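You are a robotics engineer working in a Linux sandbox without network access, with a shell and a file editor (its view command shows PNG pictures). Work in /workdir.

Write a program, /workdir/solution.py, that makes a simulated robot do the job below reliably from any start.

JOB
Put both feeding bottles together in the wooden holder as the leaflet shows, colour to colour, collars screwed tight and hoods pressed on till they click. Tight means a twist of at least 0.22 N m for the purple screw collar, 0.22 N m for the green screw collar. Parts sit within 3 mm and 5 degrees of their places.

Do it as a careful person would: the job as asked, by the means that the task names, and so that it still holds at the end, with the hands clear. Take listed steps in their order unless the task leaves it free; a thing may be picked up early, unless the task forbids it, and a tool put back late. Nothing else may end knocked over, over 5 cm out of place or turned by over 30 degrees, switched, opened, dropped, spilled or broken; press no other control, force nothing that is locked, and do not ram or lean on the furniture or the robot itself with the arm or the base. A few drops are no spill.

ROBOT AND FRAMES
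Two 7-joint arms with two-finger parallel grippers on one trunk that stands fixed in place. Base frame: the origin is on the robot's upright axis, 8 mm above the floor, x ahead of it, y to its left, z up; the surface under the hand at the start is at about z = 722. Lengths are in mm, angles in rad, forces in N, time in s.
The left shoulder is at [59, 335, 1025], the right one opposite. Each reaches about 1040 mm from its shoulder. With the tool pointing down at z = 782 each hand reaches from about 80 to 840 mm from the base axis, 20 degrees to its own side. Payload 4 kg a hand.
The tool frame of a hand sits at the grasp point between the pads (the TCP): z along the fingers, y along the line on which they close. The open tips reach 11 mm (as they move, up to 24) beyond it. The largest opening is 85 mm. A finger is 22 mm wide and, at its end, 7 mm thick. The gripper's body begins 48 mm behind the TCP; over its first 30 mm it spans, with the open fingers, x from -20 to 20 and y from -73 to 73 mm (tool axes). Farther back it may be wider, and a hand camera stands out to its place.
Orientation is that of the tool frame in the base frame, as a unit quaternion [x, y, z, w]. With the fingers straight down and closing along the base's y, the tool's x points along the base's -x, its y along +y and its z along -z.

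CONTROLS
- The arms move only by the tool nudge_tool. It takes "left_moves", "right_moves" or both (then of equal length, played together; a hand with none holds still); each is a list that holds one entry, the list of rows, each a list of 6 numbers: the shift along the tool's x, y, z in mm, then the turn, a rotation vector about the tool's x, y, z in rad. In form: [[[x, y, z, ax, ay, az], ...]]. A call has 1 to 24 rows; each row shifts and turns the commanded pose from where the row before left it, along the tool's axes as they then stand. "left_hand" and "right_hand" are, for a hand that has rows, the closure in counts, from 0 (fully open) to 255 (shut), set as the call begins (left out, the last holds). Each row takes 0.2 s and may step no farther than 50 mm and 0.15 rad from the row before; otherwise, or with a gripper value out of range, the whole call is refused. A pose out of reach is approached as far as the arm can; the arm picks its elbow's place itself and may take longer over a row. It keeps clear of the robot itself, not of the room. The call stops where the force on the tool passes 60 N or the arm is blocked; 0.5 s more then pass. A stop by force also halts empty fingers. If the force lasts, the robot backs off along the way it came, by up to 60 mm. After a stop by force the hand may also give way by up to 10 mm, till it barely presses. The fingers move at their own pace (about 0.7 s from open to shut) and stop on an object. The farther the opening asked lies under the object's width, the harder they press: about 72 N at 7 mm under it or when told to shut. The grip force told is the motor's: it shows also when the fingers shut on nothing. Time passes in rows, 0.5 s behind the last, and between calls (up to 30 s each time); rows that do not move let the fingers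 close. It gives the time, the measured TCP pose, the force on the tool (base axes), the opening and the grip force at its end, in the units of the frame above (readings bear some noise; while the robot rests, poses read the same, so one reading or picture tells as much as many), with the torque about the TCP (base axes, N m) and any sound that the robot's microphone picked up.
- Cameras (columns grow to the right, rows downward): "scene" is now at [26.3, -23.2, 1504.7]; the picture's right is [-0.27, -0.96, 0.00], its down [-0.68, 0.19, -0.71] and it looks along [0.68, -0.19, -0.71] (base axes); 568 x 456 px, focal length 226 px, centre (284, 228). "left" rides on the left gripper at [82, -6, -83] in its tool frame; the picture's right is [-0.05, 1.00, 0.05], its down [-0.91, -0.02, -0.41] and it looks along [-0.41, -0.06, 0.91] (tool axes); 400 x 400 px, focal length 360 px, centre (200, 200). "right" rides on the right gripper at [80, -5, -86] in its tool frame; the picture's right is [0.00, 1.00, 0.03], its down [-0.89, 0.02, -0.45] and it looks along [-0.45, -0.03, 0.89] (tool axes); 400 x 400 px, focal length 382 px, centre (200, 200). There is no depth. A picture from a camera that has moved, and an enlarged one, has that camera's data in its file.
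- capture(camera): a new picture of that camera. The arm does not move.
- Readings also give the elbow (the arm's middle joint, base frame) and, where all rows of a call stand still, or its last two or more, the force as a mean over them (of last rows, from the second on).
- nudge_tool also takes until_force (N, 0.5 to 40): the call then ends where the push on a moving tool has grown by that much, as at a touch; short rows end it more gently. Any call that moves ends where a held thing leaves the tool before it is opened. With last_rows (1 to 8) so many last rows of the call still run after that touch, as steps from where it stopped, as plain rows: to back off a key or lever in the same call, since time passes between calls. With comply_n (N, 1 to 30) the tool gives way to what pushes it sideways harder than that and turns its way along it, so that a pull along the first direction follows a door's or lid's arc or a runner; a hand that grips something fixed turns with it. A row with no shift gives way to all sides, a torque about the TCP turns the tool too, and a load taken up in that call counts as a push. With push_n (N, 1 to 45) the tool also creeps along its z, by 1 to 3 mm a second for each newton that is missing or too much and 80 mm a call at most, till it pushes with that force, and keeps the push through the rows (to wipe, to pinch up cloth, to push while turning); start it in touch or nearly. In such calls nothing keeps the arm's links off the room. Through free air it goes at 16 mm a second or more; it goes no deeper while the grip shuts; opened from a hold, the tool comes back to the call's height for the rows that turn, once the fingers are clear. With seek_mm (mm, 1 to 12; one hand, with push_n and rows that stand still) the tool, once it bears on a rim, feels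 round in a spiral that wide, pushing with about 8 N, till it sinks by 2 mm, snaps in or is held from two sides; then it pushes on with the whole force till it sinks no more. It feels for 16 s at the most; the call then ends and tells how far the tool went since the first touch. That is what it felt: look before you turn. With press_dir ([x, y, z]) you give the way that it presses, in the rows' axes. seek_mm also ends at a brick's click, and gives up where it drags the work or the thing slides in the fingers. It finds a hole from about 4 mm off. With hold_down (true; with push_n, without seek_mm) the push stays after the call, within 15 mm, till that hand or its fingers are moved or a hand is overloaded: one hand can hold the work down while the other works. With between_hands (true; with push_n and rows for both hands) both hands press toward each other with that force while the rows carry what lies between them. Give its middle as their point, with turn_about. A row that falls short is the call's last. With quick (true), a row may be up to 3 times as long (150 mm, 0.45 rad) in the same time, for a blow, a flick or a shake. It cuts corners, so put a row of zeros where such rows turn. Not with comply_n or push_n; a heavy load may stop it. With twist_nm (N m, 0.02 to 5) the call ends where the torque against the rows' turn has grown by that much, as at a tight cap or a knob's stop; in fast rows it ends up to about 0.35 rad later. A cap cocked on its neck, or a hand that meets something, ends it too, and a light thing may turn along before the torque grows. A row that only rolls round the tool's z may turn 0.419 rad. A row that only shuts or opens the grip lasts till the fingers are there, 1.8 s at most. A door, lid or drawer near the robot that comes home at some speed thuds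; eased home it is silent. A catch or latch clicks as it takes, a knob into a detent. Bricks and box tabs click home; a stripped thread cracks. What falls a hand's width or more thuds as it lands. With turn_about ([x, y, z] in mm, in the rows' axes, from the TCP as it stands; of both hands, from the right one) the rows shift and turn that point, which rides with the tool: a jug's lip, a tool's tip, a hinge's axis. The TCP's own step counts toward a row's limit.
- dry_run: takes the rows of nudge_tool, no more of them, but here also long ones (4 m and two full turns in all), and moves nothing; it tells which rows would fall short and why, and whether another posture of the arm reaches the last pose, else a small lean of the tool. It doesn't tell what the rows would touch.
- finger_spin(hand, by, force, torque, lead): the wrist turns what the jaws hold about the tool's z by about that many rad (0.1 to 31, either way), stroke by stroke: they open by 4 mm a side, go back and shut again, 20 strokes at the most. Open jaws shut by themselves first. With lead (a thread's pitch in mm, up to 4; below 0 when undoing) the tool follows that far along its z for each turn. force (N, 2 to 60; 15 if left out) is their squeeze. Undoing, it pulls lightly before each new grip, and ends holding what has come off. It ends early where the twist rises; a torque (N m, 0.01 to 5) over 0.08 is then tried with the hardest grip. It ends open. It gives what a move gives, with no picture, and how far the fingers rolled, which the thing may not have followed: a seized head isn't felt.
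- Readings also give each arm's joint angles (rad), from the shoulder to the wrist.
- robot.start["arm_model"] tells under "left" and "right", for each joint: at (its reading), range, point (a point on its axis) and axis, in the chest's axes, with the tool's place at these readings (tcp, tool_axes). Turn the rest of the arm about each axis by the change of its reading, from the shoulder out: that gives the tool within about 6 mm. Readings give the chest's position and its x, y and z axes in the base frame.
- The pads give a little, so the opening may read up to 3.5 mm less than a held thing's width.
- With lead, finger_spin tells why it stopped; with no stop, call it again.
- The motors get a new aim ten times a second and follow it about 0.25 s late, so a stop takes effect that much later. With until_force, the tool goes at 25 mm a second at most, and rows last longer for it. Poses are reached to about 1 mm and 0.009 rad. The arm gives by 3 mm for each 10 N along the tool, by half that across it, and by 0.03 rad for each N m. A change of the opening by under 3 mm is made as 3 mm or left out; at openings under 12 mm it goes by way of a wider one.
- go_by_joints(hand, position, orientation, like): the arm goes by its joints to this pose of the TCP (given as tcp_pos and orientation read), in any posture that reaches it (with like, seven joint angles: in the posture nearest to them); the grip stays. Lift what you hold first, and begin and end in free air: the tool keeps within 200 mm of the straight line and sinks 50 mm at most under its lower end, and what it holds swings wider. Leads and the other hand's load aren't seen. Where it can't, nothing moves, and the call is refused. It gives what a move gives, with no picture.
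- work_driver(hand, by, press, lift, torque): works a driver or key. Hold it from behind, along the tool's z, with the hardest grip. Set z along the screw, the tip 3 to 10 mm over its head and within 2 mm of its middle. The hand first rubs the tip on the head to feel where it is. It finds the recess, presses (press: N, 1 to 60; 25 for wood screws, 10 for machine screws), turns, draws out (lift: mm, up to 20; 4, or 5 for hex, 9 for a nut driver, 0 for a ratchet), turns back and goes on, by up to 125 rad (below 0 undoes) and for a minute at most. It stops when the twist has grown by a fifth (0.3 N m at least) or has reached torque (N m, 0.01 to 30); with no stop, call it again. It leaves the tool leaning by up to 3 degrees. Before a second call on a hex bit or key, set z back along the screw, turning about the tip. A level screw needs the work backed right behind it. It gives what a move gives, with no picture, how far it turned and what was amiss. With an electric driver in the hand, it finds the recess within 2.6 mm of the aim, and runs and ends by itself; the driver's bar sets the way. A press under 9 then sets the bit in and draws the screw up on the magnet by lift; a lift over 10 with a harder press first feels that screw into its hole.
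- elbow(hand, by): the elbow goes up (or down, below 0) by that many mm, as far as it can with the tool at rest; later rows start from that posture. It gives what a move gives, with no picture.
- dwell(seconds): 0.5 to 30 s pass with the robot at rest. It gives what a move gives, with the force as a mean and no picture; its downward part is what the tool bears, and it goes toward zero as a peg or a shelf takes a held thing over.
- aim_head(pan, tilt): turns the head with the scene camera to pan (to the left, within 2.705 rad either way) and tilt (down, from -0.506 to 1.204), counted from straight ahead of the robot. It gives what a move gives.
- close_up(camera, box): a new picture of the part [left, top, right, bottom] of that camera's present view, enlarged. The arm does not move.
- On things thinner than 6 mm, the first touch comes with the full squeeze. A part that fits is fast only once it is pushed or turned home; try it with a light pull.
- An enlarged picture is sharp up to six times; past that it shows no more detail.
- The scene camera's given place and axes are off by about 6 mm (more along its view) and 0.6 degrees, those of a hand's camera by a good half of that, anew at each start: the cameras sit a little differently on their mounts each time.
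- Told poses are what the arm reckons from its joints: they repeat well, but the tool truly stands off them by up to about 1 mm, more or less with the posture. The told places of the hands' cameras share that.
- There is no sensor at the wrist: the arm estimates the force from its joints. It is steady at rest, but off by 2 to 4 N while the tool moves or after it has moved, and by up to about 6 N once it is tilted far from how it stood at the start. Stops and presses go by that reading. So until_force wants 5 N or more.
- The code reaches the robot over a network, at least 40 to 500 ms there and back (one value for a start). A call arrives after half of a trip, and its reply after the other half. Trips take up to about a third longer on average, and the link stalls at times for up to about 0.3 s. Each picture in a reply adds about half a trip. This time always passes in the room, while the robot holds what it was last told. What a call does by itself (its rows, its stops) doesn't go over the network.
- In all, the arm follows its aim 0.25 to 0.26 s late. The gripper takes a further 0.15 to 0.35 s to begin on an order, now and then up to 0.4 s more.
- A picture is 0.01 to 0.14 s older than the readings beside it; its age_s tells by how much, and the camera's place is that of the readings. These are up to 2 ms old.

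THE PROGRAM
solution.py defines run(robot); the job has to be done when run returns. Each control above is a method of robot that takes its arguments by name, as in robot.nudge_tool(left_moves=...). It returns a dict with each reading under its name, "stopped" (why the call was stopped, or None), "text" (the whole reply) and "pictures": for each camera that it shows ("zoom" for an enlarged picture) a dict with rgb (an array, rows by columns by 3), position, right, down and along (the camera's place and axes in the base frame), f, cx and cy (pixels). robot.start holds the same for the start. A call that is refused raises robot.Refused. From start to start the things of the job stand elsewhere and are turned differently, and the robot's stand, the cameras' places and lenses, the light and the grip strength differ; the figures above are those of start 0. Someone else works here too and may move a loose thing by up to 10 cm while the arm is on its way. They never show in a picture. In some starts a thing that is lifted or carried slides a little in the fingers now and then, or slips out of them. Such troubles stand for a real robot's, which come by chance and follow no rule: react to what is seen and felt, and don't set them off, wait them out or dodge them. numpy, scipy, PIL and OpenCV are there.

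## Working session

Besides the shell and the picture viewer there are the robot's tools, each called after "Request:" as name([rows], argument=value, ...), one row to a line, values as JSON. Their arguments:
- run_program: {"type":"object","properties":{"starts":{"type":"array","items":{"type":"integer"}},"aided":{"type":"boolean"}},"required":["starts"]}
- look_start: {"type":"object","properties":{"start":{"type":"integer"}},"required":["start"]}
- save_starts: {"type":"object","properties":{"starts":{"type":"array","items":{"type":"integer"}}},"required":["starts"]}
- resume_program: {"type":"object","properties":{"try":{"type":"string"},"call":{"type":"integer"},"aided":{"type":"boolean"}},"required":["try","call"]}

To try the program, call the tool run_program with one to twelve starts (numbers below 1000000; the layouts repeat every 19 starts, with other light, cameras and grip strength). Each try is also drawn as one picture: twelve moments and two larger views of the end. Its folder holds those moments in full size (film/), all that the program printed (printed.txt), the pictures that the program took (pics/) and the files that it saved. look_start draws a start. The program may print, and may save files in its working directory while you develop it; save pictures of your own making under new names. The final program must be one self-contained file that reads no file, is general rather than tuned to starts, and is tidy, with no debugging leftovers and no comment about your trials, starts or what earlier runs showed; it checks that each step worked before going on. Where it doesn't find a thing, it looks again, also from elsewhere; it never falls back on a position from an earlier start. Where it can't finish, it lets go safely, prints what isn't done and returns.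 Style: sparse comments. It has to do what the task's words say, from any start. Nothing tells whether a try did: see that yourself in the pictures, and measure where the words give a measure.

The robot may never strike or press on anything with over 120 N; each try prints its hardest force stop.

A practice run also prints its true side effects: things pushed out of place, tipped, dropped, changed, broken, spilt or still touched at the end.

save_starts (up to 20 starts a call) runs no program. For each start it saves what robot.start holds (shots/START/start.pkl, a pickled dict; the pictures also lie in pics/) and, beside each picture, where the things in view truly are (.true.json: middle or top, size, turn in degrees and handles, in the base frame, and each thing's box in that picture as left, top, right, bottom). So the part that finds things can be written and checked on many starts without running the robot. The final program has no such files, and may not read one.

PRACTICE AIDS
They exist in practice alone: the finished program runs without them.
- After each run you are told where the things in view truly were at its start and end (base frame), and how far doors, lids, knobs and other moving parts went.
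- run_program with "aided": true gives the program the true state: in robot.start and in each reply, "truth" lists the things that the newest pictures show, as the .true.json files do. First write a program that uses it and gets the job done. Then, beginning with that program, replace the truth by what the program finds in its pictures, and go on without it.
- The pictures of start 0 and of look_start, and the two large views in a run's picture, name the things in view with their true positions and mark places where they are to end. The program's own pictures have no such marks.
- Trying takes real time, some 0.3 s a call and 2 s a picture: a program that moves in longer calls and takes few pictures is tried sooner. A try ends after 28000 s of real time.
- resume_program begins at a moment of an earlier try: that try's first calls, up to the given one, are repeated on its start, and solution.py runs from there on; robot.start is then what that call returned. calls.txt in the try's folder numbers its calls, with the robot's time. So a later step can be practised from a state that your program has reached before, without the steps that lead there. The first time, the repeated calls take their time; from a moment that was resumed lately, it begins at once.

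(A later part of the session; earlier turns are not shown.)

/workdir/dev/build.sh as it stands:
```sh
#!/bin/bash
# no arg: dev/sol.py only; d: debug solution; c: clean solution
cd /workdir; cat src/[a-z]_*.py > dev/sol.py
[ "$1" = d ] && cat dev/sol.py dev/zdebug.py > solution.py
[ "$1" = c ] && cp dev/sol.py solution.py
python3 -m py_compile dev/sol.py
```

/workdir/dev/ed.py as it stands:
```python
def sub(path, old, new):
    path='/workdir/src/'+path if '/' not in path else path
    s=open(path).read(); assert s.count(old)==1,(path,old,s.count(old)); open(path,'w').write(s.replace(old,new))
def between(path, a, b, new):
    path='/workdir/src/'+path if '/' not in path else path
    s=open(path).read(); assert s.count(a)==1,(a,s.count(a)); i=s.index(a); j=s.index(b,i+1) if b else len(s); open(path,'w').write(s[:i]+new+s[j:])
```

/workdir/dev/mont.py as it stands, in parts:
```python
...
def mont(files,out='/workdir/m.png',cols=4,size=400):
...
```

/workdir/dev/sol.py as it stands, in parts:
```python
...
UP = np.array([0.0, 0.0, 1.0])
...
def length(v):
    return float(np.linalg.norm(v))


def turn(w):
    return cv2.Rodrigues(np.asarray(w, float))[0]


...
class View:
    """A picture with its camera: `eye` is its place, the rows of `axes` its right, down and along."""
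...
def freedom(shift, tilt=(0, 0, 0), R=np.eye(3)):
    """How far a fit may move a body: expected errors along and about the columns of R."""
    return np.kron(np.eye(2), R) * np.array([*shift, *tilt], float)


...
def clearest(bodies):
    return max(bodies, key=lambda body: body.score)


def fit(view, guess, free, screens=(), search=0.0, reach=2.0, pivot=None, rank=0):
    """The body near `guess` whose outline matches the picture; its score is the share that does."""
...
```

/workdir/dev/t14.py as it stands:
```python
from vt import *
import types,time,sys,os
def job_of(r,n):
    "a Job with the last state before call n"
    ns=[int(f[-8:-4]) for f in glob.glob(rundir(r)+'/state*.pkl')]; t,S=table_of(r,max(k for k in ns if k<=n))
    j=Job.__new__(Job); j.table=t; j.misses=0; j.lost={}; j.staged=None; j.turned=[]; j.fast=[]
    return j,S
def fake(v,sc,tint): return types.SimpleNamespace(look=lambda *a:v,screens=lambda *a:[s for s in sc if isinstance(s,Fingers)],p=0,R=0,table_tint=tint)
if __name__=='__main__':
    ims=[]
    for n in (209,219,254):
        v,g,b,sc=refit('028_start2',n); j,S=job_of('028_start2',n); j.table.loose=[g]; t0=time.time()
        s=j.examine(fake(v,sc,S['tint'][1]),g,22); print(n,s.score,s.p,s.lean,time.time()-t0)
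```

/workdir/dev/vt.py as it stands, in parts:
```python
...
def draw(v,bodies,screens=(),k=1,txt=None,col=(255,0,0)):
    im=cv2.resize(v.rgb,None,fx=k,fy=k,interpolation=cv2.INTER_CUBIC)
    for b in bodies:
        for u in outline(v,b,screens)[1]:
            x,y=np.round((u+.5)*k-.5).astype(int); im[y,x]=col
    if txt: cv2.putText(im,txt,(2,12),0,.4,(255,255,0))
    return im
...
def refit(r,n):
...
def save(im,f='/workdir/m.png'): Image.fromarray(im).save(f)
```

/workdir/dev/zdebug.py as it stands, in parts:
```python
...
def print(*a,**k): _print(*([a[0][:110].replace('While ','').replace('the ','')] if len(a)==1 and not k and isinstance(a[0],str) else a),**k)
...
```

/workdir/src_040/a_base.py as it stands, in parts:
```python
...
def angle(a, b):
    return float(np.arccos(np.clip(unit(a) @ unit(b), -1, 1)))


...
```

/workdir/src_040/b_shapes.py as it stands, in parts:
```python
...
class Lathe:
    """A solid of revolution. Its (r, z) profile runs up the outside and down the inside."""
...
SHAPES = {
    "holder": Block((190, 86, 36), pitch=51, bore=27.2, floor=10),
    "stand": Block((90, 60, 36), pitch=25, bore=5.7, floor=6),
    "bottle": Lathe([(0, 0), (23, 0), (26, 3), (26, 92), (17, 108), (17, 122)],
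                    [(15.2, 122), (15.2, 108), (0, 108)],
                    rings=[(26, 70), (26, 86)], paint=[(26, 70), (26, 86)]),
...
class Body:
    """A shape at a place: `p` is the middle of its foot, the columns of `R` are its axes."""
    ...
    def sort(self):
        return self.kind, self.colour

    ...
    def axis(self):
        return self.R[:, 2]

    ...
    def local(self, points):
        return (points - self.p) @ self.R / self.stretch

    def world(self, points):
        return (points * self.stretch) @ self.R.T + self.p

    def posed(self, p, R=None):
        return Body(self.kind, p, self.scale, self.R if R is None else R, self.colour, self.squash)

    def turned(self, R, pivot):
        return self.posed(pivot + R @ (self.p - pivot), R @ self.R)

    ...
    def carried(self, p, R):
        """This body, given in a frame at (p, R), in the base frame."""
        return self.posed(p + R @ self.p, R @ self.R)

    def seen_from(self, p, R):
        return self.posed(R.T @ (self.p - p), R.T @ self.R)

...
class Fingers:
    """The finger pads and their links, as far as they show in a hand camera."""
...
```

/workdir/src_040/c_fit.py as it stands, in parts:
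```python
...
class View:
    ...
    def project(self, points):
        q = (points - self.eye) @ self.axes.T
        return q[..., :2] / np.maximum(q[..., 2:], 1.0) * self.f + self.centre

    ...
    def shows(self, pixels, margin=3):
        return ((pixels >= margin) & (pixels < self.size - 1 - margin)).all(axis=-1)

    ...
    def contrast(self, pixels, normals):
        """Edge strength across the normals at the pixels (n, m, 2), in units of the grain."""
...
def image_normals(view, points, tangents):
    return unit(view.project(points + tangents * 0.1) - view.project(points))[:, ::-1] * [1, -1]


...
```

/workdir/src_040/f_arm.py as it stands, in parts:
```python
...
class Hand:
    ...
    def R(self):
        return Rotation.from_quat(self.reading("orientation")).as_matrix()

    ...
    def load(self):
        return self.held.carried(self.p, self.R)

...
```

```bash
cd /workdir && grep -n "calibrate ->" runs/040_start16/log.txt | tail -1 | cut -c1-300; W=170 dev/lg 040_start16 30 135
```

```text
17:28    calibrate -> (None, [array([-4.94,  1.2 ,  2.59,  0.05, -0.06,  0.02]), array([-0.1 ,  0.07,  0.86, -0.1 , -0.12, -0.04])], array([ 3.52, -2.64,  1.3 ,  0.34,  0.42, -0.05]), np.float64(734.1191093151664), np.float64(1.0103593995400457))
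32 fit bottle 0.60 p [931.51 261.31 734.5 ] moved [0.3 -4.05 0.39] lean 0.001 ERR 
36 lower -> short -0.3 off [0.45 -0.82] F [3.1 -0.5 1.1]
37 fit bottle 0.43 p [931.51 261.48 733.98] moved [0. 0.15 -0.51] lean 0.002 ERR 
41 grip -> left asked 45.5 got 50.8 F 23
42 t=131 put_on left green
46 fit holder 0.66 p [664.22 -116.07 733.82] moved [0.96 -1.11 -0.3 ] lean 0.000 ERR 
47 fit bottle 0.56 p [545.24 -51.28 797.51] moved [8.11 -8.34 -0.85] lean 0.123 ERR 
52 > nudge_tool left touch 8 [672.7, -160.5, 858.5] [1.1, -1.4, -0.6]
53 > nudge_tool left touch 4 [672.7, -160.4, 858.4] [1.6, -0.2, -1.2]
53 lower -> short 23.5 off [0.89 0.21] F [1.6 -0.2 -1.2]
54 SEEK ["left joints allow a turn about the tool's z of: [2.967, -4.014]", 'the left tool went since the first touch: [3.5, -4.6, -4.7]']
55 > nudge_tool left touch 6 [678.2, -168.3, 851.8] [1.3, 1.8, 2.9]
56 > nudge_tool left touch 5 [678.4, -168.3, 851.7] [0.7, -0.8, 1.4]
56 lower -> short 16.8 off [2.1 -2.9] F [0.7 -0.8 1.4]
59 fit holder 0.66 p [663.03 -114.08 733.69] moved [-1.19 1.99 -0.43] lean 0.001 ERR 
60 fit bottle 0.47 p [540.17 -36.75 817.01] moved [-9.93 21.35 3.51] lean 0.308 ERR 
65 > nudge_tool left touch 8 [667.6, -155.1, 854.2] [2.4, 1.2, 0.5]
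66 > nudge_tool left touch 4 [668.0, -155.6, 854.3] [1.6, 1.4, 0.1]
66 lower -> short 22.0 off [0.34 -0.27] F [1.6 1.4 0.1]
67 SEEK ["left joints allow a turn about the tool's z of: [3.316, -4.538]", 'the left tool went since the first touch: [0.5, 0.4, -3.8]']
68 > nudge_tool left touch 5 [669.4, -156.0, 849.7] [1.2, 2.3, 0.3]
68 lower -> short 17.4 off [1. -0.7] F [1.2 2.3 0.3]
73 fit holder 0.71 p [660.5 -111.41 733.51] moved [-2.53 2.68 -0.61] lean 0.002 ERR 
74 fit bottle 0.41 p [642.91 56.11 771.88] moved [-5.32 8.62 1.07] lean 0.124 ERR 
86 > nudge_tool left touch 8 [663.8, -151.9, 851.1] [2.4, 1.3, 1.8]
87 > nudge_tool left touch 5 [664.0, -152.4, 850.9] [3.8, 1.8, 1.0]
87 lower -> short 20.4 off [0.86 -0.22] F [3.8 1.8 1. ]
88 SEEK ["left joints allow a turn about the tool's z of: [5.76, -2.094]", 'the left tool went since the first touch: [4.3, -1.8, -6.1]', 'stopped in row 5 (left hand): i
88 > nudge_tool left stopped in row 5 (left hand): it sank and bears again, or is held from [668.2, -153.7, 844.4] [1.9, 2.7, -0.9]
89 > nudge_tool left touch 5 [668.3, -154.9, 844.0] [1.8, 2.5, -1.0]
89 lower -> short 13.5 off [0.1 -1.2] F [1.8 2.5 -1. ]
94 fit holder 0.66 p [658.62 -106.39 733.71] moved [-1.88 5.02 -0.41] lean 0.002 ERR 
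95 fit bottle 0.43 p [584.69 18.51 755.83] moved [3.07 -5.82 2.02] lean 0.047 ERR 
107 > nudge_tool left touch 8 [659.3, -144.7, 850.3] [0.6, 2.9, 1.5]
108 > nudge_tool left touch 5 [659.0, -144.9, 850.3] [3.5, 3.0, 2.7]
108 lower -> short 21.1 off [0.59 -0.12] F [3.5 3. 2.7]
109 SEEK ["left joints allow a turn about the tool's z of: [0.873, -5.061]", 'the left tool went since the first touch: [0.6, -5.2, -3.9]']
110 > nudge_tool left touch 5 [659.8, -150.4, 846.0] [2.3, 1.3, 1.0]
110 lower -> short 16.8 off [0.4 -0.3] F [2.3 1.3 1. ]
111 TROUBLE in put_on the bottle does not go into its seat
111 t=316 recover True
112 t=318 put_aside left
117 lower -> short 1.0 off [-0.3 0.3] F [0.4 0.8 1.4]
124 read_overview -> holder/[655.3 -104.2 734.1]^0.00:0.00 stand/[766.8 313.2 733.8]^0.00:0.95 teat/[643.6 -256.6 734.1]^0.00:0.81 teat/[691.5 95.4 734.1]^0.00:0.76 hood/
124 t=345 review green
124 read_overview -> holder/[655.3 -104.2 734.1]^0.00:0.00 stand/[766.8 313.2 733.9]^0.00:0.95 teat/[643.6 -256.6 734.1]^0.00:0.81 teat/[691.5 95.4 734.1]^0.00:0.76 hood/
124 t=345 add bottle green
124 stopover -> (2.87 left 2.40 0.00 6.28 bottle/green[516.4 103.6 760.4]^1.57)
124 t=345 pick left bottle/green[549. 62.7 760.4]^1.57 0.00 2.40
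127 fit bottle 0.69 p [549.7 61.44 761.04] moved [0.66 -1.27 0.66] lean 1.571 ERR 
132 lower -> short 0.5 off [0.33 -1.14] F [0.3 -1.2 1.2]
133 fit bottle 0.77 p [550.03 61.4 760.45] moved [0.26 -0.03 -0.37] lean 1.569 ERR 
135 grip -> left asked 45.5 got 51.2 F 23
```

```bash
cd /workdir && W=170 dev/lg 040_start16 28 32 | tail -4; cat dev/mont.py | head -20; python3 - <<'E'
from PIL import Image
fs=['0037_bottle','0047_bottle','0060_bottle','0074_bottle','0095_bottle','0094_holder']
im=Image.new('RGB',(1200,800))
for i,f in enumerate(fs): im.paste(Image.open('/workdir/runs/040_start16/f%s.png'%f),(i%3*400,i//3*400))
im.save('/workdir/dev/m.png')
E
```

```text
28 calibrate -> (None, [([-4.94, 1.2 , 2.59, 0.05, -0.06, 0.02]), ([-0.1 , 0.07, 0.86, -0.1 , -0.12, -0.04])], ([3.52, -2.64, 1.3 , 0.34, 0.42, -0.05]), (734.119109315166
28 t=98 add bottle green
28 t=98 pick left bottle/green[931.2 265.4 734.1]^0.00 0.00 0.60
32 fit bottle 0.60 p [931.51 261.31 734.5 ] moved [0.3 -4.05 0.39] lean 0.001 ERR 
import sys,numpy as np
from PIL import Image, ImageDraw
def mont(files,out='/workdir/m.png',cols=4,size=400):
    ims=[]
    for f in files:
        im=Image.open(f).convert('RGB') if isinstance(f,str) else Image.fromarray(f)
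        im.thumbnail((size,size)) if max(im.size)>size else None
        if isinstance(f,str): ImageDraw.Draw(im).text((2,2),f.split('/')[-1][:-4],fill=(255,255,0))
        ims.append(im)
    w=max(i.width for i in ims);h=max(i.height for i in ims)
    M=Image.new('RGB',(w*min(cols,len(ims)),h*((len(ims)+cols-1)//cols)))
    for k,i in enumerate(ims): M.paste(i,(k%cols*w,k//cols*h))
    M.save(out)
if __name__=='__main__': mont(sys.argv[3:],cols=int(sys.argv[1]),size=int(sys.argv[2]))
```

View /workdir/dev/m.png

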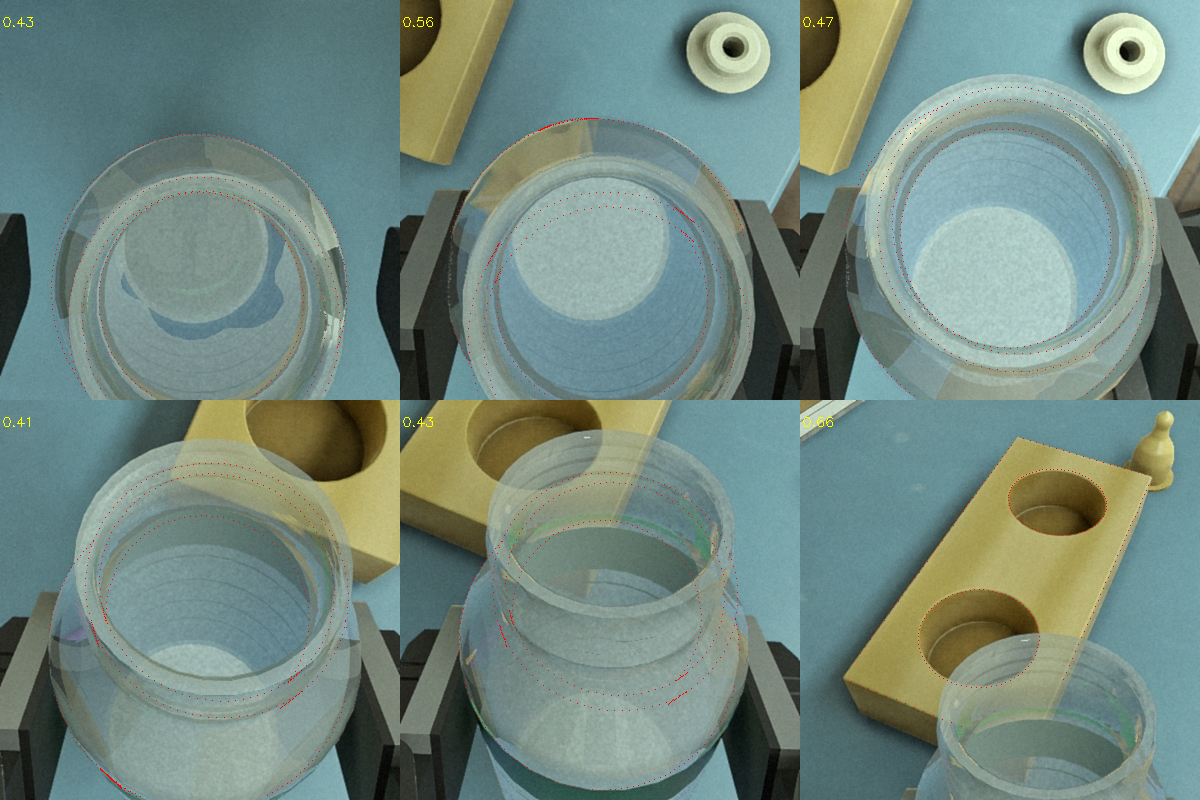

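```bash
cd /workdir/dev && cat vt.py | head -60; cat t28.py | head -30; cat t26.py
```

```text
from sol import *
import json,pickle,glob
from PIL import Image
from mont import mont
np.set_printoptions(precision=2,suppress=True,linewidth=170)
def mk(c,rgb=None):
    A=np.array([c['right'],c['down'],c['along']]); u,_,vt=np.linalg.svd(A)
    return View(c['rgb'] if rgb is None else rgb,np.array(c['position'],float),u@vt,c['f'],[c['cx']-.5,c['cy']-.5])
def load(f):
    f=glob.glob('/workdir/runs/'+f.split('/')[0]+'*/pics/'+f.split('/')[1]+'*.png')[0]
    return mk(json.load(open(f[:-3]+'json')),np.array(Image.open(f).convert('RGB')))
def draw(v,bodies,screens=(),k=1,txt=None,col=(255,0,0)):
    im=cv2.resize(v.rgb,None,fx=k,fy=k,interpolation=cv2.INTER_CUBIC)
    for b in bodies:
        for u in outline(v,b,screens)[1]:
            x,y=np.round((u+.5)*k-.5).astype(int); im[y,x]=col
    if txt: cv2.putText(im,txt,(2,12),0,.4,(255,255,0))
    return im
def resid(v,b,screens=(),reach=1.2):
    "per profile feature: signed radial residual etc"
    P,px,n=outline(v,b,screens); f=v.mm_per_pixel(b.middle); o,c=nearest_edges(v,px,n,reach/f); return b.local(P),px+n*o[:,None],n,c
def section(v,b,k=10,pad=3):
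    "resample the picture on the plane through the axis"
    side=unit(np.cross(b.axis,v.eye-b.p)); R=b.shape.radius+pad; H=b.shape.height+pad
    r,z=np.meshgrid(np.arange(-R,R,1/k),np.arange(H,-pad,-1/k))
    uv=v.project(b.p+b.scale*(r[...,None]*side+z[...,None]*b.axis)).astype(np.float32)
    im=cv2.remap(v.rgb,uv,None,cv2.INTER_CUBIC)
    for sg in(1,-1):
        pts=np.c_[(sg*b.shape.outer[:,0]+R)*k,(H-b.shape.outer[:,1])*k]
        if sg>0: cv2.polylines(im,[np.round(pts).astype(np.int32)],False,(255,0,0))
    for zz in range(0,int(H),5): im[int((H-zz)*k),:6 if zz%10 else 14]=(255,255,0)
    return im
def data(n,r='019'): return pickle.load(open(glob.glob('/workdir/runs/%s_start%d/data.pkl'%(r,n))[0],'rb'))
def calib(views,g):
    obs=[]
    for v in views:
        b=fit(v,g,freedom((8,8,8),(.01,.01,0)),search=12); ray=b.p-v.eye
        b=max([fit(v,b.posed(b.p+k*(b.middle-v.eye),np.eye(3)),freedom((8,8,8),(.005,.005,0)),reach=.6) for k in(-.03,-.015,0,.015,.03)],key=lambda b:b.score)
        obs.append((v.eye,v.axes,b.middle))
    def res(x):
        r=[x[:3]/2.5,x[3:6]/.005,[(x[9]-1)/.05]]
        for eye,A,m in obs:
            d=A@(eye+A.T@x[:3]+A.T@turn(x[3:6])@A@(m-eye)*x[9]-x[6:9]); ray=unit(A@(m-eye)); dd=d@ray
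            r+=[(d-dd*ray)/.25,[dd/.7]]
        return np.concatenate(r)
    x=least_squares(res,np.r_[np.zeros(6),g.middle,1],x_scale=[1,1,1,.003,.003,.003,1,1,1,.003],loss='soft_l1').x
    b=Body(g.kind,x[6:9]-UP*g.shape.height/2*g.scale*x[9],g.scale*x[9])
    return x,b
def fixv(v,x): return View(v.rgb,v.eye+v.axes.T@x[:3],turn(x[3:6]).T@v.axes,v.f,v.centre)
def kind_of(o): return [k for k in('holder','stand','hood','insert','tube','teat','collar','bottle','leaflet','vase','case') if k in o['name']][0]
def body_of(o,s):
    k=kind_of(o); return Body(k,[*o['centre'][:2],o['foot_top_z'][0]],s,turn(UP*np.radians(o['yaw'])) if k in('holder','stand') else None,([c for c in COLOURS if c in o['name']]+[None])[0])
def groups(kind): return [(n,Body(*b),[View(*v) for v in V]) for n,b,V in pickle.load(open('/workdir/dev/groups.pkl','rb')) if b[0]==kind]
def mosaic(D,F=800):
    sc=mk(D['scene']['pictures']['scene']); k=F/sc.f; M=cv2.resize(sc.rgb,None,fx=k,fy=k); c=(sc.centre+.5)*k-.5
    for t in D['tiles']:
        v=mk(t['pictures']['zoom']); a=F/v.f
        H=np.array([[a,0,c[0]-a*v.centre[0]],[0,a,c[1]-a*v.centre[1]]])
        cv2.warpAffine(v.rgb,H,M.shape[1::-1],M,cv2.INTER_LINEAR,cv2.BORDER_TRANSPARENT)
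    return View(M,sc.eye,sc.axes,F,c)
from t14 import *
def full_job(r,n):
    j0,S=job_of(r,n); st=dict(pickle.load(open('/workdir/shots/0/start.pkl','rb')))
    j=Job(types.SimpleNamespace(start=st)); j.table=j.plan.table=j0.table; j.head_error=S['head']
    for h,e,l,x in zip(j.hands,S['err'],S['lens'],S['tint']): h.camera_error=e; h.lens=View(h.lens.rgb,*l); h.table_tint=x; place(h,*h.rest)
    return j
def place(h,p,R,w=None):
    r=h.rig.readings; r[h.name+'_tcp_pos']=p; r[h.name+'_orientation']=Rotation.from_matrix(R).as_quat(); r[h.name+'_joint angles']=h.joints(p,R)*h.signs
    if w is not None: r[h.name+'_grip_width']=w
if __name__=='__main__':
    j=full_job('036_start59',202); t=j.table; h=j.hands[1]
    v,g,b,sc=refit('036_start59',216); F=sc[0]; place(h,F.p,F.R,F.half*2); h.held=sc[1].seen_from(F.p,F.R)
    print(F.p,F.R,h.q,v.project(g.middle)); body=t.stacks['green'][-1]; R=F.R
    for far in(200,270,340):
      for y in(-.2,.1,.35):
        pl=body.middle-R@(h.lens.eye+far*np.array([0.25,y,1])@h.lens.axes); q=h.joints(pl,R)
        print(far,y,pl,q is not None and (j.plan.gap(h,pl,R,q),share_shown(h.camera(pl,R),body,h.screens(pl,R)+t.bodies(but=[body]))))
from t10 import *
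import sys
from multiprocessing import Pool
def f(n):
    job=setup(n); t=job.table; rng=np.random.default_rng(n); h0=t.holder; hoods=[b for b in t.loose if b.kind=='hood']; out=[]
    for k in range(7):
        t.holder=h0 if k==0 else h0.posed(h0.p+[*rng.uniform(-25,25,2),0],turn(UP*k*np.pi/7)@h0.R)
        t.loose=[b for b in hoods if t.holder.distance(b.middle[None])[0]>55]
        for c in COLOURS:
            t.stacks[c]=[]
            for kind in ORDER[:5]: t.stacks[c].append(Body(kind,t.seat(kind,c),t.scale,colour=sort_of(kind,c)[1]))
        for c in COLOURS:
            t0=time.time(); st=t.stacks[c]
            try:
                (h,y,tl,sk),hold=job.plan.screwing(st)
                if hold:
                    o=job.plan.other(h); p,R=grasp_pose(st[0],*hold,STEADY_AT); B=o.balls(p,R,o.joints(p,R),62)
                    g=min(ball_gap(B,h.balls(*P,h.joints(*P),56)) for P in[grasp_pose(st[-1],a,tl) for a in np.linspace(y,y-sk,9)])
                out.append('%s%.1f/%.0f/%s'%(h.name[0],tl,np.degrees(sk),'%.1f g%.0f,%.0f'%(hold[1],g,t.clearance(B,st)) if hold else 'NONE%s'%st[0].p[:2].round()))
            except Trouble: out.append('XXX')
    return n,'%.1fs'%(time.time()-t0),' '.join(out)
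for r in Pool(4).map(f,range(19,27)): print(*r)
```

```bash
cd /workdir/dev && cat > t31.py <<'E'
from t28 import *
import re
rows=[]
for f in sorted(glob.glob('/workdir/runs/0[34][0-9]_*/f*_bottle.png')):
    r=f.split('/')[-2]
    if int(r[:3])<35: continue
    n=int(re.search(r'f(\d+)_',f.split('/')[-1]).group(1))
    try: v,g,b,sc=refit(r,n)
    except Exception as e: continue
    a=angle(v.eye-b.middle,b.axis)
    if a<.3 and b.lean<.01 and b.score>.4: rows.append((a,r,n,v,b))
rows.sort(key=lambda x:x[0]); print(len(rows))
ims=[]
for a,r,n,v,b in rows[:6]:
    out=[]
    for z in(0,2,4):
      for rr in np.arange(20,26.1,.25):
        A=np.linspace(0,6.28,120); P=b.world(np.c_[rr*np.cos(A),rr*np.sin(A),z+0*A]); T=np.c_[-np.sin(A),np.cos(A),0*A]@b.R.T
        px=v.project(P); k=v.shows(px); c=v.contrast(px[k][:,None],image_normals(v,P,T)[k]); out.append((round(float(np.mean(c/(c+5))),2),z,rr))
    print(round(a,2),r,n,sorted(out)[-3:]); ims.append(draw(v,[b]))
mont(ims,'m.png',cols=3,size=330)
E
python3 t31.py
```

```text
0Traceback (most recent call last):
  File "/workdir/dev/t31.py", line 21, in <module>
    mont(ims,'m.png',cols=3,size=330)
    ~~~~^^^^^^^^^^^^^^^^^^^^^^^^^^^^^
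  File "/workdir/dev/mont.py", line 10, in mont
    w=max(i.width for i in ims);h=max(i.height for i in ims)
ValueError: max() iterable argument is empty
```

View /workdir/dev/m.png

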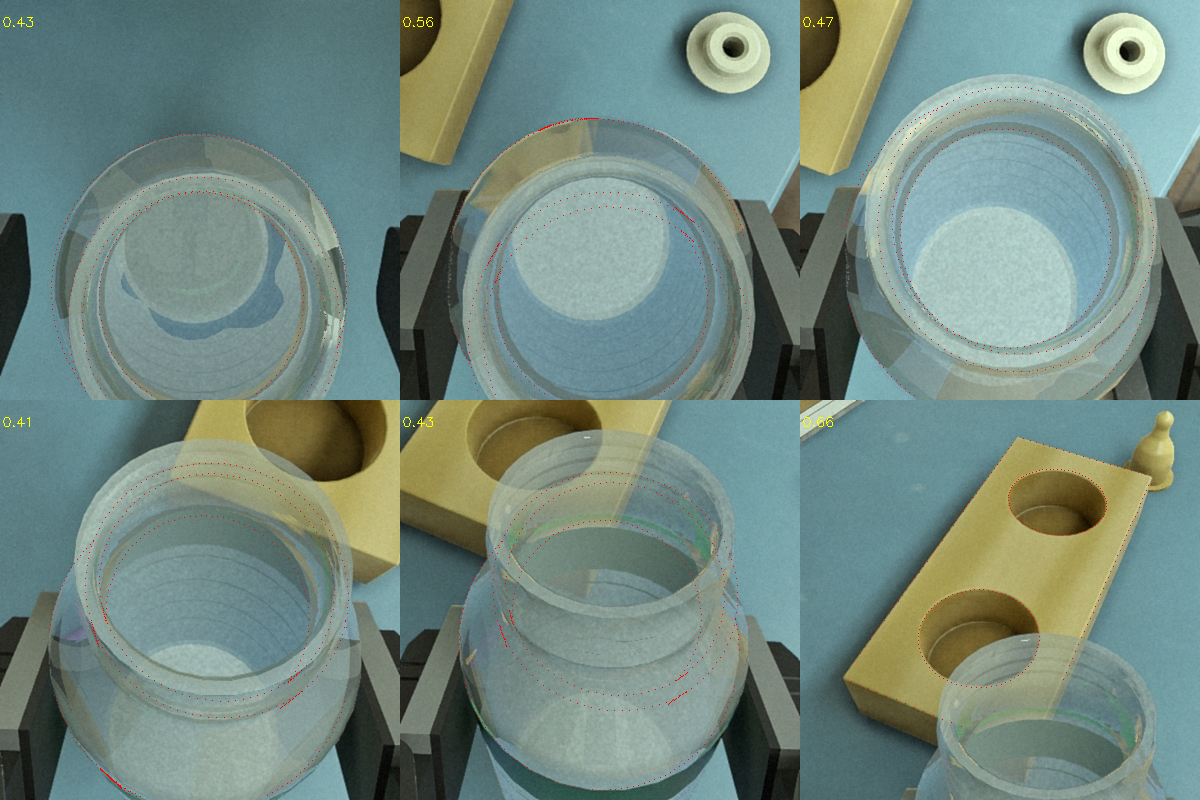

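```bash
cd /workdir/dev && sed -n 60,100p vt.py; python3 -c "
from t28 import *
v,g,b,sc=refit('040_start16',37); print(angle(v.eye-b.middle,b.axis),b.lean,b.score)"
```

```text
    return View(M,sc.eye,sc.axes,F,c)
def rundir(r): return glob.glob('/workdir/runs/%s*'%r)[0] if '_' not in r else '/workdir/runs/'+r
def refit(r,n):
    "view, first guess, best body, screens of a logged fit"
    d=rundir(r); (eye,axes,f,c),L=pickle.load(open(d+'/f%04d.pkl'%n,'rb'))
    ov=np.array(Image.open(glob.glob(d+'/f%04d_*.png'%n)[0]))[...,:3].astype(int); best=None
    for j in glob.glob(d+'/pics/*.json'):
        if 'true' in j: continue
        J=json.load(open(j))
        if abs(J['f']-f)<.2 and abs(J['cx']-.5-c[0])<.2 and abs(J['cy']-.5-c[1])<.2:
            im=np.array(Image.open(j[:-4]+'png').convert('RGB')); e=abs(im-ov).mean()
            if best is None or e<best[0]: best=e,im
    B=[Body(*x) if isinstance(x[0],str) else Fingers(*x) for x in L]
    return View(best[1],eye,axes,f,c),B[0],B[1],B[2:]
def overviews(r):
    "the mosaics of a run"
    out=[]
    for j in sorted(glob.glob(rundir(r)+'/pics/*.json'),key=lambda s:int(s.split('/')[-1].split('_')[0])):
        if 'true' in j or '/000_' in j: continue
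        J=json.load(open(j))
        if J['position'][2]<1400: continue
        J['rgb']=np.array(Image.open(j[:-4]+'png').convert('RGB'))
        if 'scene' in j: out.append({'scene':{'pictures':{'scene':J}},'tiles':[]})
        else: out[-1]['tiles'].append({'pictures':{'zoom':J}})
    out=[mosaic(D) for D in out if D['tiles']]
    return [v.cropped(v.project(np.array([720,-60,730.])),np.array([720,330])) for v in out]
def table_of(r,n):
    S=pickle.load(open(rundir(r)+'/state%04d.pkl'%n,'rb')); t=Table(); B=lambda x:x and Body(*x)
    t.tint=S.get('top',t.tint); t.z=S['z']; t.scale=S['scale']; t.rim=S['rim']; t.holder=B(S['holder']); t.stand=B(S['stand'])
    t.loose=[B(b) for b in S['loose']]; t.stacks={c:[B(b) for b in s] for c,s in S['stacks'].items()}
    f=np.unpackbits(S['clutter'])[:CELLS[...,0].size].reshape(CELLS.shape[:3])>0; t.clutter=ndimage.distance_transform_edt(~f)*CELL-CELL/2
    return t,S
def save(im,f='/workdir/m.png'): Image.fromarray(im).save(f)
0.10354880485879386 0.002050601840998514 0.0
```

```bash
cd /workdir/dev && python3 - <<'E'
s=open('t31.py').read()
s=s.replace("""    try: v,g,b,sc=refit(r,n)
    except Exception as e: continue
    a=angle(v.eye-b.middle,b.axis)
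    if a<.3 and b.lean<.01 and b.score>.4: rows.append((a,r,n,v,b))""","""    (eye,*_),L=pickle.load(open(f[:-11]+'.pkl','rb')); b=Body(*L[1])
    a=angle(eye-b.middle,b.axis)
    if a<.3 and b.lean<.01 and len(L)>4: rows.append((a,r,n,refit(r,n)[0],b))""")
open('t31.py','w').write(s)
E
python3 t31.py
```

```text
83
0.08 038_start45 101 [(0.6, 4, np.float64(24.25)), (0.61, 0, np.float64(24.5)), (0.61, 2, np.float64(24.25))]
0.08 035_start45 95 [(0.6, 0, np.float64(24.5)), (0.6, 2, np.float64(24.25)), (0.6, 4, np.float64(24.25))]
0.09 039_start10 57 [(0.57, 2, np.float64(24.75)), (0.58, 0, np.float64(24.75)), (0.58, 0, np.float64(25.0))]
0.09 038_start42 91 [(0.5, 4, np.float64(22.75)), (0.5, 4, np.float64(24.5)), (0.51, 4, np.float64(24.25))]
0.09 035_start42 96 [(0.49, 4, np.float64(24.25)), (0.5, 4, np.float64(24.5)), (0.52, 2, np.float64(24.5))]
0.1 035_start59 171 [(0.45, 2, np.float64(24.25)), (0.46, 0, np.float64(24.25)), (0.49, 0, np.float64(24.5))]
```

View /workdir/dev/m.png

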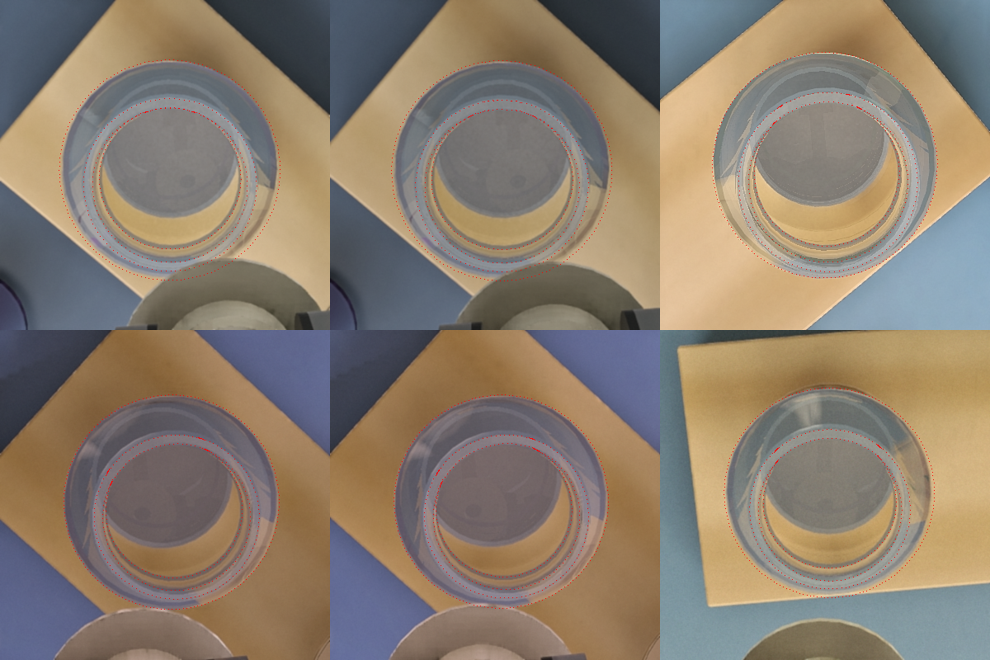

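```bash
cd /workdir/dev && cat > mkset.py <<'E'
from t28 import *
import re
out=[]
for d in sorted(glob.glob('/workdir/runs/0[34][0-9]_*')):
    r=d.split('/')[-1]
    if int(r[:3])<35 or r[:3]=='037': continue
    J=[(j,json.load(open(j))) for j in glob.glob(d+'/pics/*.json') if 'true' not in j]
    LOG={int(l.split()[0]):l for l in open(d+'/log.txt') if ' fit ' in l}
    for f in sorted(glob.glob(d+'/f*_*.png')):
        n=int(f.split('/')[-1][1:5]); (eye,axes,F,c),L=pickle.load(open(d+'/f%04d.pkl'%n,'rb'))
        if L[1][0]!='bottle' and len(L)!=3: continue
        ov=np.array(Image.open(f))[...,:3].astype(int)
        ims=[j[:-4]+'png' for j,x in J if abs(x['f']-F)<.2 and abs(x['cx']-.5-c[0])<.2 and abs(x['cy']-.5-c[1])<.2]
        if not ims: continue
        im=min(ims,key=lambda p:abs(np.array(Image.open(p).convert('RGB'))-ov).mean())
        out.append((r,n,im,(eye,axes,F,c),L,LOG[n]))
pickle.dump(out,open('set.pkl','wb')); print(len(out))
E
python3 mkset.py; cp sol.py sol_old.py
cat > /tmp/e.py <<'E'
from ed import *
sub('b_shapes.py','''[(15.2, 122), (15.2, 108), (0, 108)],''','''[(15.2, 122), (15.2, 108), (24.3, 2.5), (0, 2.5)],''')
E
PYTHONPATH=. python3 /tmp/e.py && ./build.sh
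cat > t32.py <<'E'
from t28 import *
from multiprocessing import Pool
S=[x for x in pickle.load(open('set.pkl','rb')) if len(x[4])==3 and x[4][0][0]=='bottle']
def get(x):
    r,n,im,c,L,log=x; B=[Body(*y) if isinstance(y[0],str) else Fingers(*y) for y in L]
    return View(np.array(Image.open(im).convert('RGB')),*c),B[0],B[1],B[2:]
def f(x):
    v,g,b,sc=get(x); F=sc[0]; R=F.R; pivot=F.p+R[:,2]*(F.tip-7); free=freedom((2,.7,2),(.015,.05,0),R)
    s0=fit(v,g,free,sc,reach=1.5,pivot=pivot)
    A=[fit(v,g.posed(g.p-UP*d).turned(turn(R[:,1]*t),pivot),2*free,sc,se,pivot=pivot) for t in np.arange(-.6,.61,.06) for d in(0,5,10) for se in (7,)]
    s=clearest(A); tl=lambda b:np.arctan2(b.axis@R[:,0],-b.axis@R[:,2])
    return '%s %d tilt %.2f old %s %+.2f | first %.2f %+.2f | best %.2f %+.2f foot-old %.1f foot-first %.1f  %s'%(x[0],x[1],tl(g),x[5].split()[3],tl(b)-tl(g),s0.score,tl(s0)-tl(g),s.score,tl(s)-tl(g),length(s.p-b.p),length(s.p-s0.p),x[5].split()[-1]),draw(v,[s],sc)
if __name__=='__main__':
    O=Pool(2).map(f,S); 
    for t,_ in O:
        w=t.split()
        if float(w[-4])>1.5 or float(w[-2])>1.5 or float(w[9])<.52: print(t)
    print(len(O),np.percentile([float(t.split()[9]) for t,_ in O],[0,10,50,90]))
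    mont([i for t,i in O if '040_start16' in t][:4],'m.png',cols=4,size=300)
E
python3 t32.py
```

```text
628
035_start41 64 tilt 0.00 old 0.62 -0.00 | first 0.43 -0.01 | best 0.66 -0.00 foot-old 0.1 foot-first 1.5  0)
035_start45 70 tilt 0.45 old 0.63 +0.01 | first 0.58 +0.00 | best 0.62 +0.01 foot-old 0.9 foot-first 4.7  0)
038_start45 71 tilt 0.45 old 0.47 +0.01 | first 0.62 +0.01 | best 0.61 +0.01 foot-old 4.3 foot-first 0.0  1)
040_start16 47 tilt 0.60 old 0.56 -0.12 | first 0.52 -0.00 | best 0.52 -0.00 foot-old 11.7 foot-first 0.1  ERR
040_start16 60 tilt 0.48 old 0.47 +0.31 | first 0.11 +0.02 | best 0.40 +0.01 foot-old 22.2 foot-first 4.4  ERR
040_start16 74 tilt 0.79 old 0.41 +0.13 | first 0.15 -0.01 | best 0.41 +0.12 foot-old 0.1 foot-first 11.4  ERR
040_start16 95 tilt 0.91 old 0.43 -0.04 | first 0.27 -0.00 | best 0.43 -0.04 foot-old 0.3 foot-first 7.0  ERR
040_start16 138 tilt 2.40 old 0.74 -0.01 | first 0.74 -0.01 | best 0.76 -0.02 foot-old 2.1 foot-first 2.1  ERR
040_start17 69 tilt 0.00 old 0.60 +0.00 | first 0.44 -0.00 | best 0.63 +0.00 foot-old 0.0 foot-first 2.3  ERR
040_start17 95 tilt 0.30 old 0.47 -0.00 | first 0.44 -0.01 | best 0.50 +0.03 foot-old 9.3 foot-first 9.7  ERR
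68 [0.11 0.53 0.64 0.74]
```

View /workdir/dev/m.png

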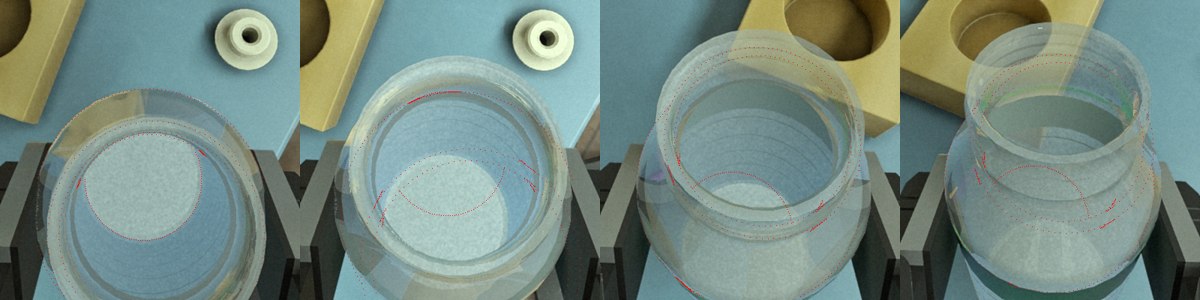

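```bash
cd /workdir/dev && cat > t33.py <<'E'
from t32 import *
ALL=[x for x in pickle.load(open('set.pkl','rb')) if x[4][1][0]=='bottle' and float(x[5].split()[3])>.5]
D=[get(x) for x in S[::3] if x[0]!='040_start16']+[get(x) for x in ALL[::7]]
def shape(P):
    a,b,c,d,e,f,g,h,i,j,k=P
    return Lathe([(0,0),(23,0),(26,3),(26,a),(b,c),(d,e),(d,122)],[(f,122),(f,g),(h,2.5),(0,2.5)],rings=[(k,i),(k,j)],paint=[(26,70),(26,86)])
def ev(P):
    SHAPES['bottle']=shape(P); o=[]
    for v,g,b,sc in D:
        b=b.posed(b.p); sc=[s for s in sc if isinstance(s,Fingers) or length(s.p-b.p)<150]
        o.append(fit(v,b,freedom((1,1,1),(.004,.004,0)),sc,reach=1.).score)
    return np.mean(o)
P=np.array([91.5,21.5,100,17,108,15.2,108,24.3,70,86,26.]); st=np.array([2,.8,0,.2,1,.2,1,.3,.6,.6,.15])
with Pool(2) as pool:
  for it in range(6):
    C=[P]+[P+s*st*np.eye(11)[i] for i in range(11) for s in(1,-1)]; V=np.array(pool.map(ev,C))
    print(len(D),P,V[0].round(4),flush=True)
    for i in range(11):
        k=np.argmax([V[0]+.0007,V[1+2*i],V[2+2*i]]); P[i]+=[0,1,-1][k]*st[i]
        if k==0: st[i]*=.6
E
timeout 560 python3 t33.py
```

```text
66 [ 91.5  21.5 100.   17.  108.   15.2 108.   24.3  70.   86.   26. ] 0.6696
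66 [ 89.5  21.5 100.   17.  108.   15.4 108.   24.3  70.   86.   26. ] 0.6959
66 [ 89.5  21.5 100.   17.  108.   15.4 108.   24.3  70.   86.   26. ] 0.6959
66 [ 90.7   21.5  100.    17.   108.    15.4  108.    24.3   70.22  85.78  26.  ] 0.6963
66 [ 90.7   21.5  100.    17.   108.    15.4  108.    24.3   70.    86.    26.03] 0.6973
66 [ 89.98  21.5  100.    17.   108.    15.4  108.    24.3   70.22  85.78  26.03] 0.6981
```

```bash
cd /workdir/dev && cat > /tmp/e.py <<'E'
from ed import *
sub('b_shapes.py','''(26, 92), (17, 108)''','''(26, 90), (17, 108)''')
sub('b_shapes.py','''[(15.2, 122), (15.2, 108), (24.3, 2.5), (0, 2.5)],''','''[(15.4, 122), (15.4, 108), (24.4, 2.5), (0, 2.5)],''')
E
PYTHONPATH=. python3 /tmp/e.py && ./build.sh && python3 t32.py && cat > t34.py <<'E'
from t32 import *
def f(x):
    v,g,b,sc=get(x); F=sc[0]; R=F.R; pivot=F.p+R[:,2]*(F.tip-7); free=freedom((2,.7,2),(.015,.05,0),R)
    v0,g0,_,s0=get([y for y in S if y[:2]==('040_start16',47)][0])
    if x[0]=='040_start16': g=g0.seen_from(s0[0].p,s0[0].R).carried(F.p,F.R)
    rng=np.random.default_rng(0)
    A=[fit(v,g.posed(g.p+R@[rng.uniform(-10,10),0,rng.uniform(-10,10)]).turned(turn(R[:,1]*rng.uniform(-1,.3)),pivot),2*free,sc,0,3,pivot=pivot) for t in range(500)]
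    s=clearest(A); tl=lambda b:np.arctan2(b.axis@R[:,0],-b.axis@R[:,2]); T=s.R@g.R.T
    c=np.linalg.lstsq(np.eye(3)-T,(s.p-pivot)-T@(g.p-pivot),rcond=.01)[0]
    return '%d %.2f dtilt %.2f roll %.3f pivot off %s pivot moved %s hits %d'%(x[1],s.score,tl(s)-tl(g),s.axis@R[:,1],c@R,(s.world(g.local(pivot))-pivot)@R,sum(length(a.p-s.p)<2 for a in A)),draw(v,[s],sc)
O=Pool(2).map(f,[x for x in S if x[:2] in[('040_start16',60),('040_start16',74),('040_start16',95),('040_start17',95)]])
for t,_ in O: print(t)
mont([i for t,i in O],'m.png',cols=4,size=330)
E
python3 t34.py
```

```text
035_start45 70 tilt 0.45 old 0.63 +0.01 | first 0.59 +0.00 | best 0.59 +0.01 foot-old 4.5 foot-first 0.1  0)
038_start45 71 tilt 0.45 old 0.47 +0.01 | first 0.58 +0.01 | best 0.55 +0.01 foot-old 4.4 foot-first 0.0  1)
038_start60 70 tilt 0.00 old 0.64 -0.01 | first 0.60 -0.01 | best 0.65 -0.01 foot-old 1.5 foot-first 1.8  0)
039_start9 49 tilt -0.00 old 0.60 +0.00 | first 0.52 -0.01 | best 0.63 +0.01 foot-old 0.5 foot-first 2.4  ERR
040_start101 44 tilt 0.15 old 0.58 -0.00 | first 0.42 -0.00 | best 0.60 +0.00 foot-old 0.7 foot-first 0.5  ERR
040_start16 47 tilt 0.60 old 0.56 -0.12 | first 0.55 -0.00 | best 0.55 -0.00 foot-old 11.6 foot-first 0.3  ERR
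040_start16 60 tilt 0.48 old 0.47 +0.31 | first 0.10 +0.01 | best 0.38 +0.02 foot-old 21.7 foot-first 2.2  ERR
040_start16 74 tilt 0.79 old 0.41 +0.13 | first 0.14 +0.01 | best 0.40 +0.13 foot-old 11.4 foot-first 14.8  ERR
040_start16 95 tilt 0.91 old 0.43 -0.04 | first 0.28 -0.00 | best 0.39 -0.47 foot-old 33.8 foot-first 40.9  ERR
040_start16 138 tilt 2.40 old 0.74 -0.01 | first 0.67 -0.00 | best 0.69 -0.01 foot-old 0.2 foot-first 1.8  ERR
040_start17 69 tilt 0.00 old 0.60 +0.00 | first 0.36 -0.00 | best 0.64 +0.01 foot-old 0.5 foot-first 1.8  ERR
040_start17 95 tilt 0.30 old 0.47 -0.00 | first 0.45 -0.01 | best 0.47 +0.00 foot-old 0.3 foot-first 0.1  ERR
68 [0.1  0.54 0.66 0.75]
60 0.59 dtilt 0.23 roll -0.003 pivot off [ 7.67 -0.2  11.99] pivot moved [ 2.9   0.42 -1.42] hits 15
74 0.63 dtilt 0.36 roll -0.001 pivot off [ 7.05 -0.06 11.46] pivot moved [ 4.47  0.4  -1.75] hits 11
95 0.63 dtilt 0.54 roll -0.004 pivot off [ 7.95 -0.12 10.51] pivot moved [ 6.49  0.39 -2.59] hits 6
95 0.63 dtilt 0.01 roll -0.003 pivot off [ 29.23 -22.75  99.11] pivot moved [ 1.06 -1.48 -0.64] hits 7
```

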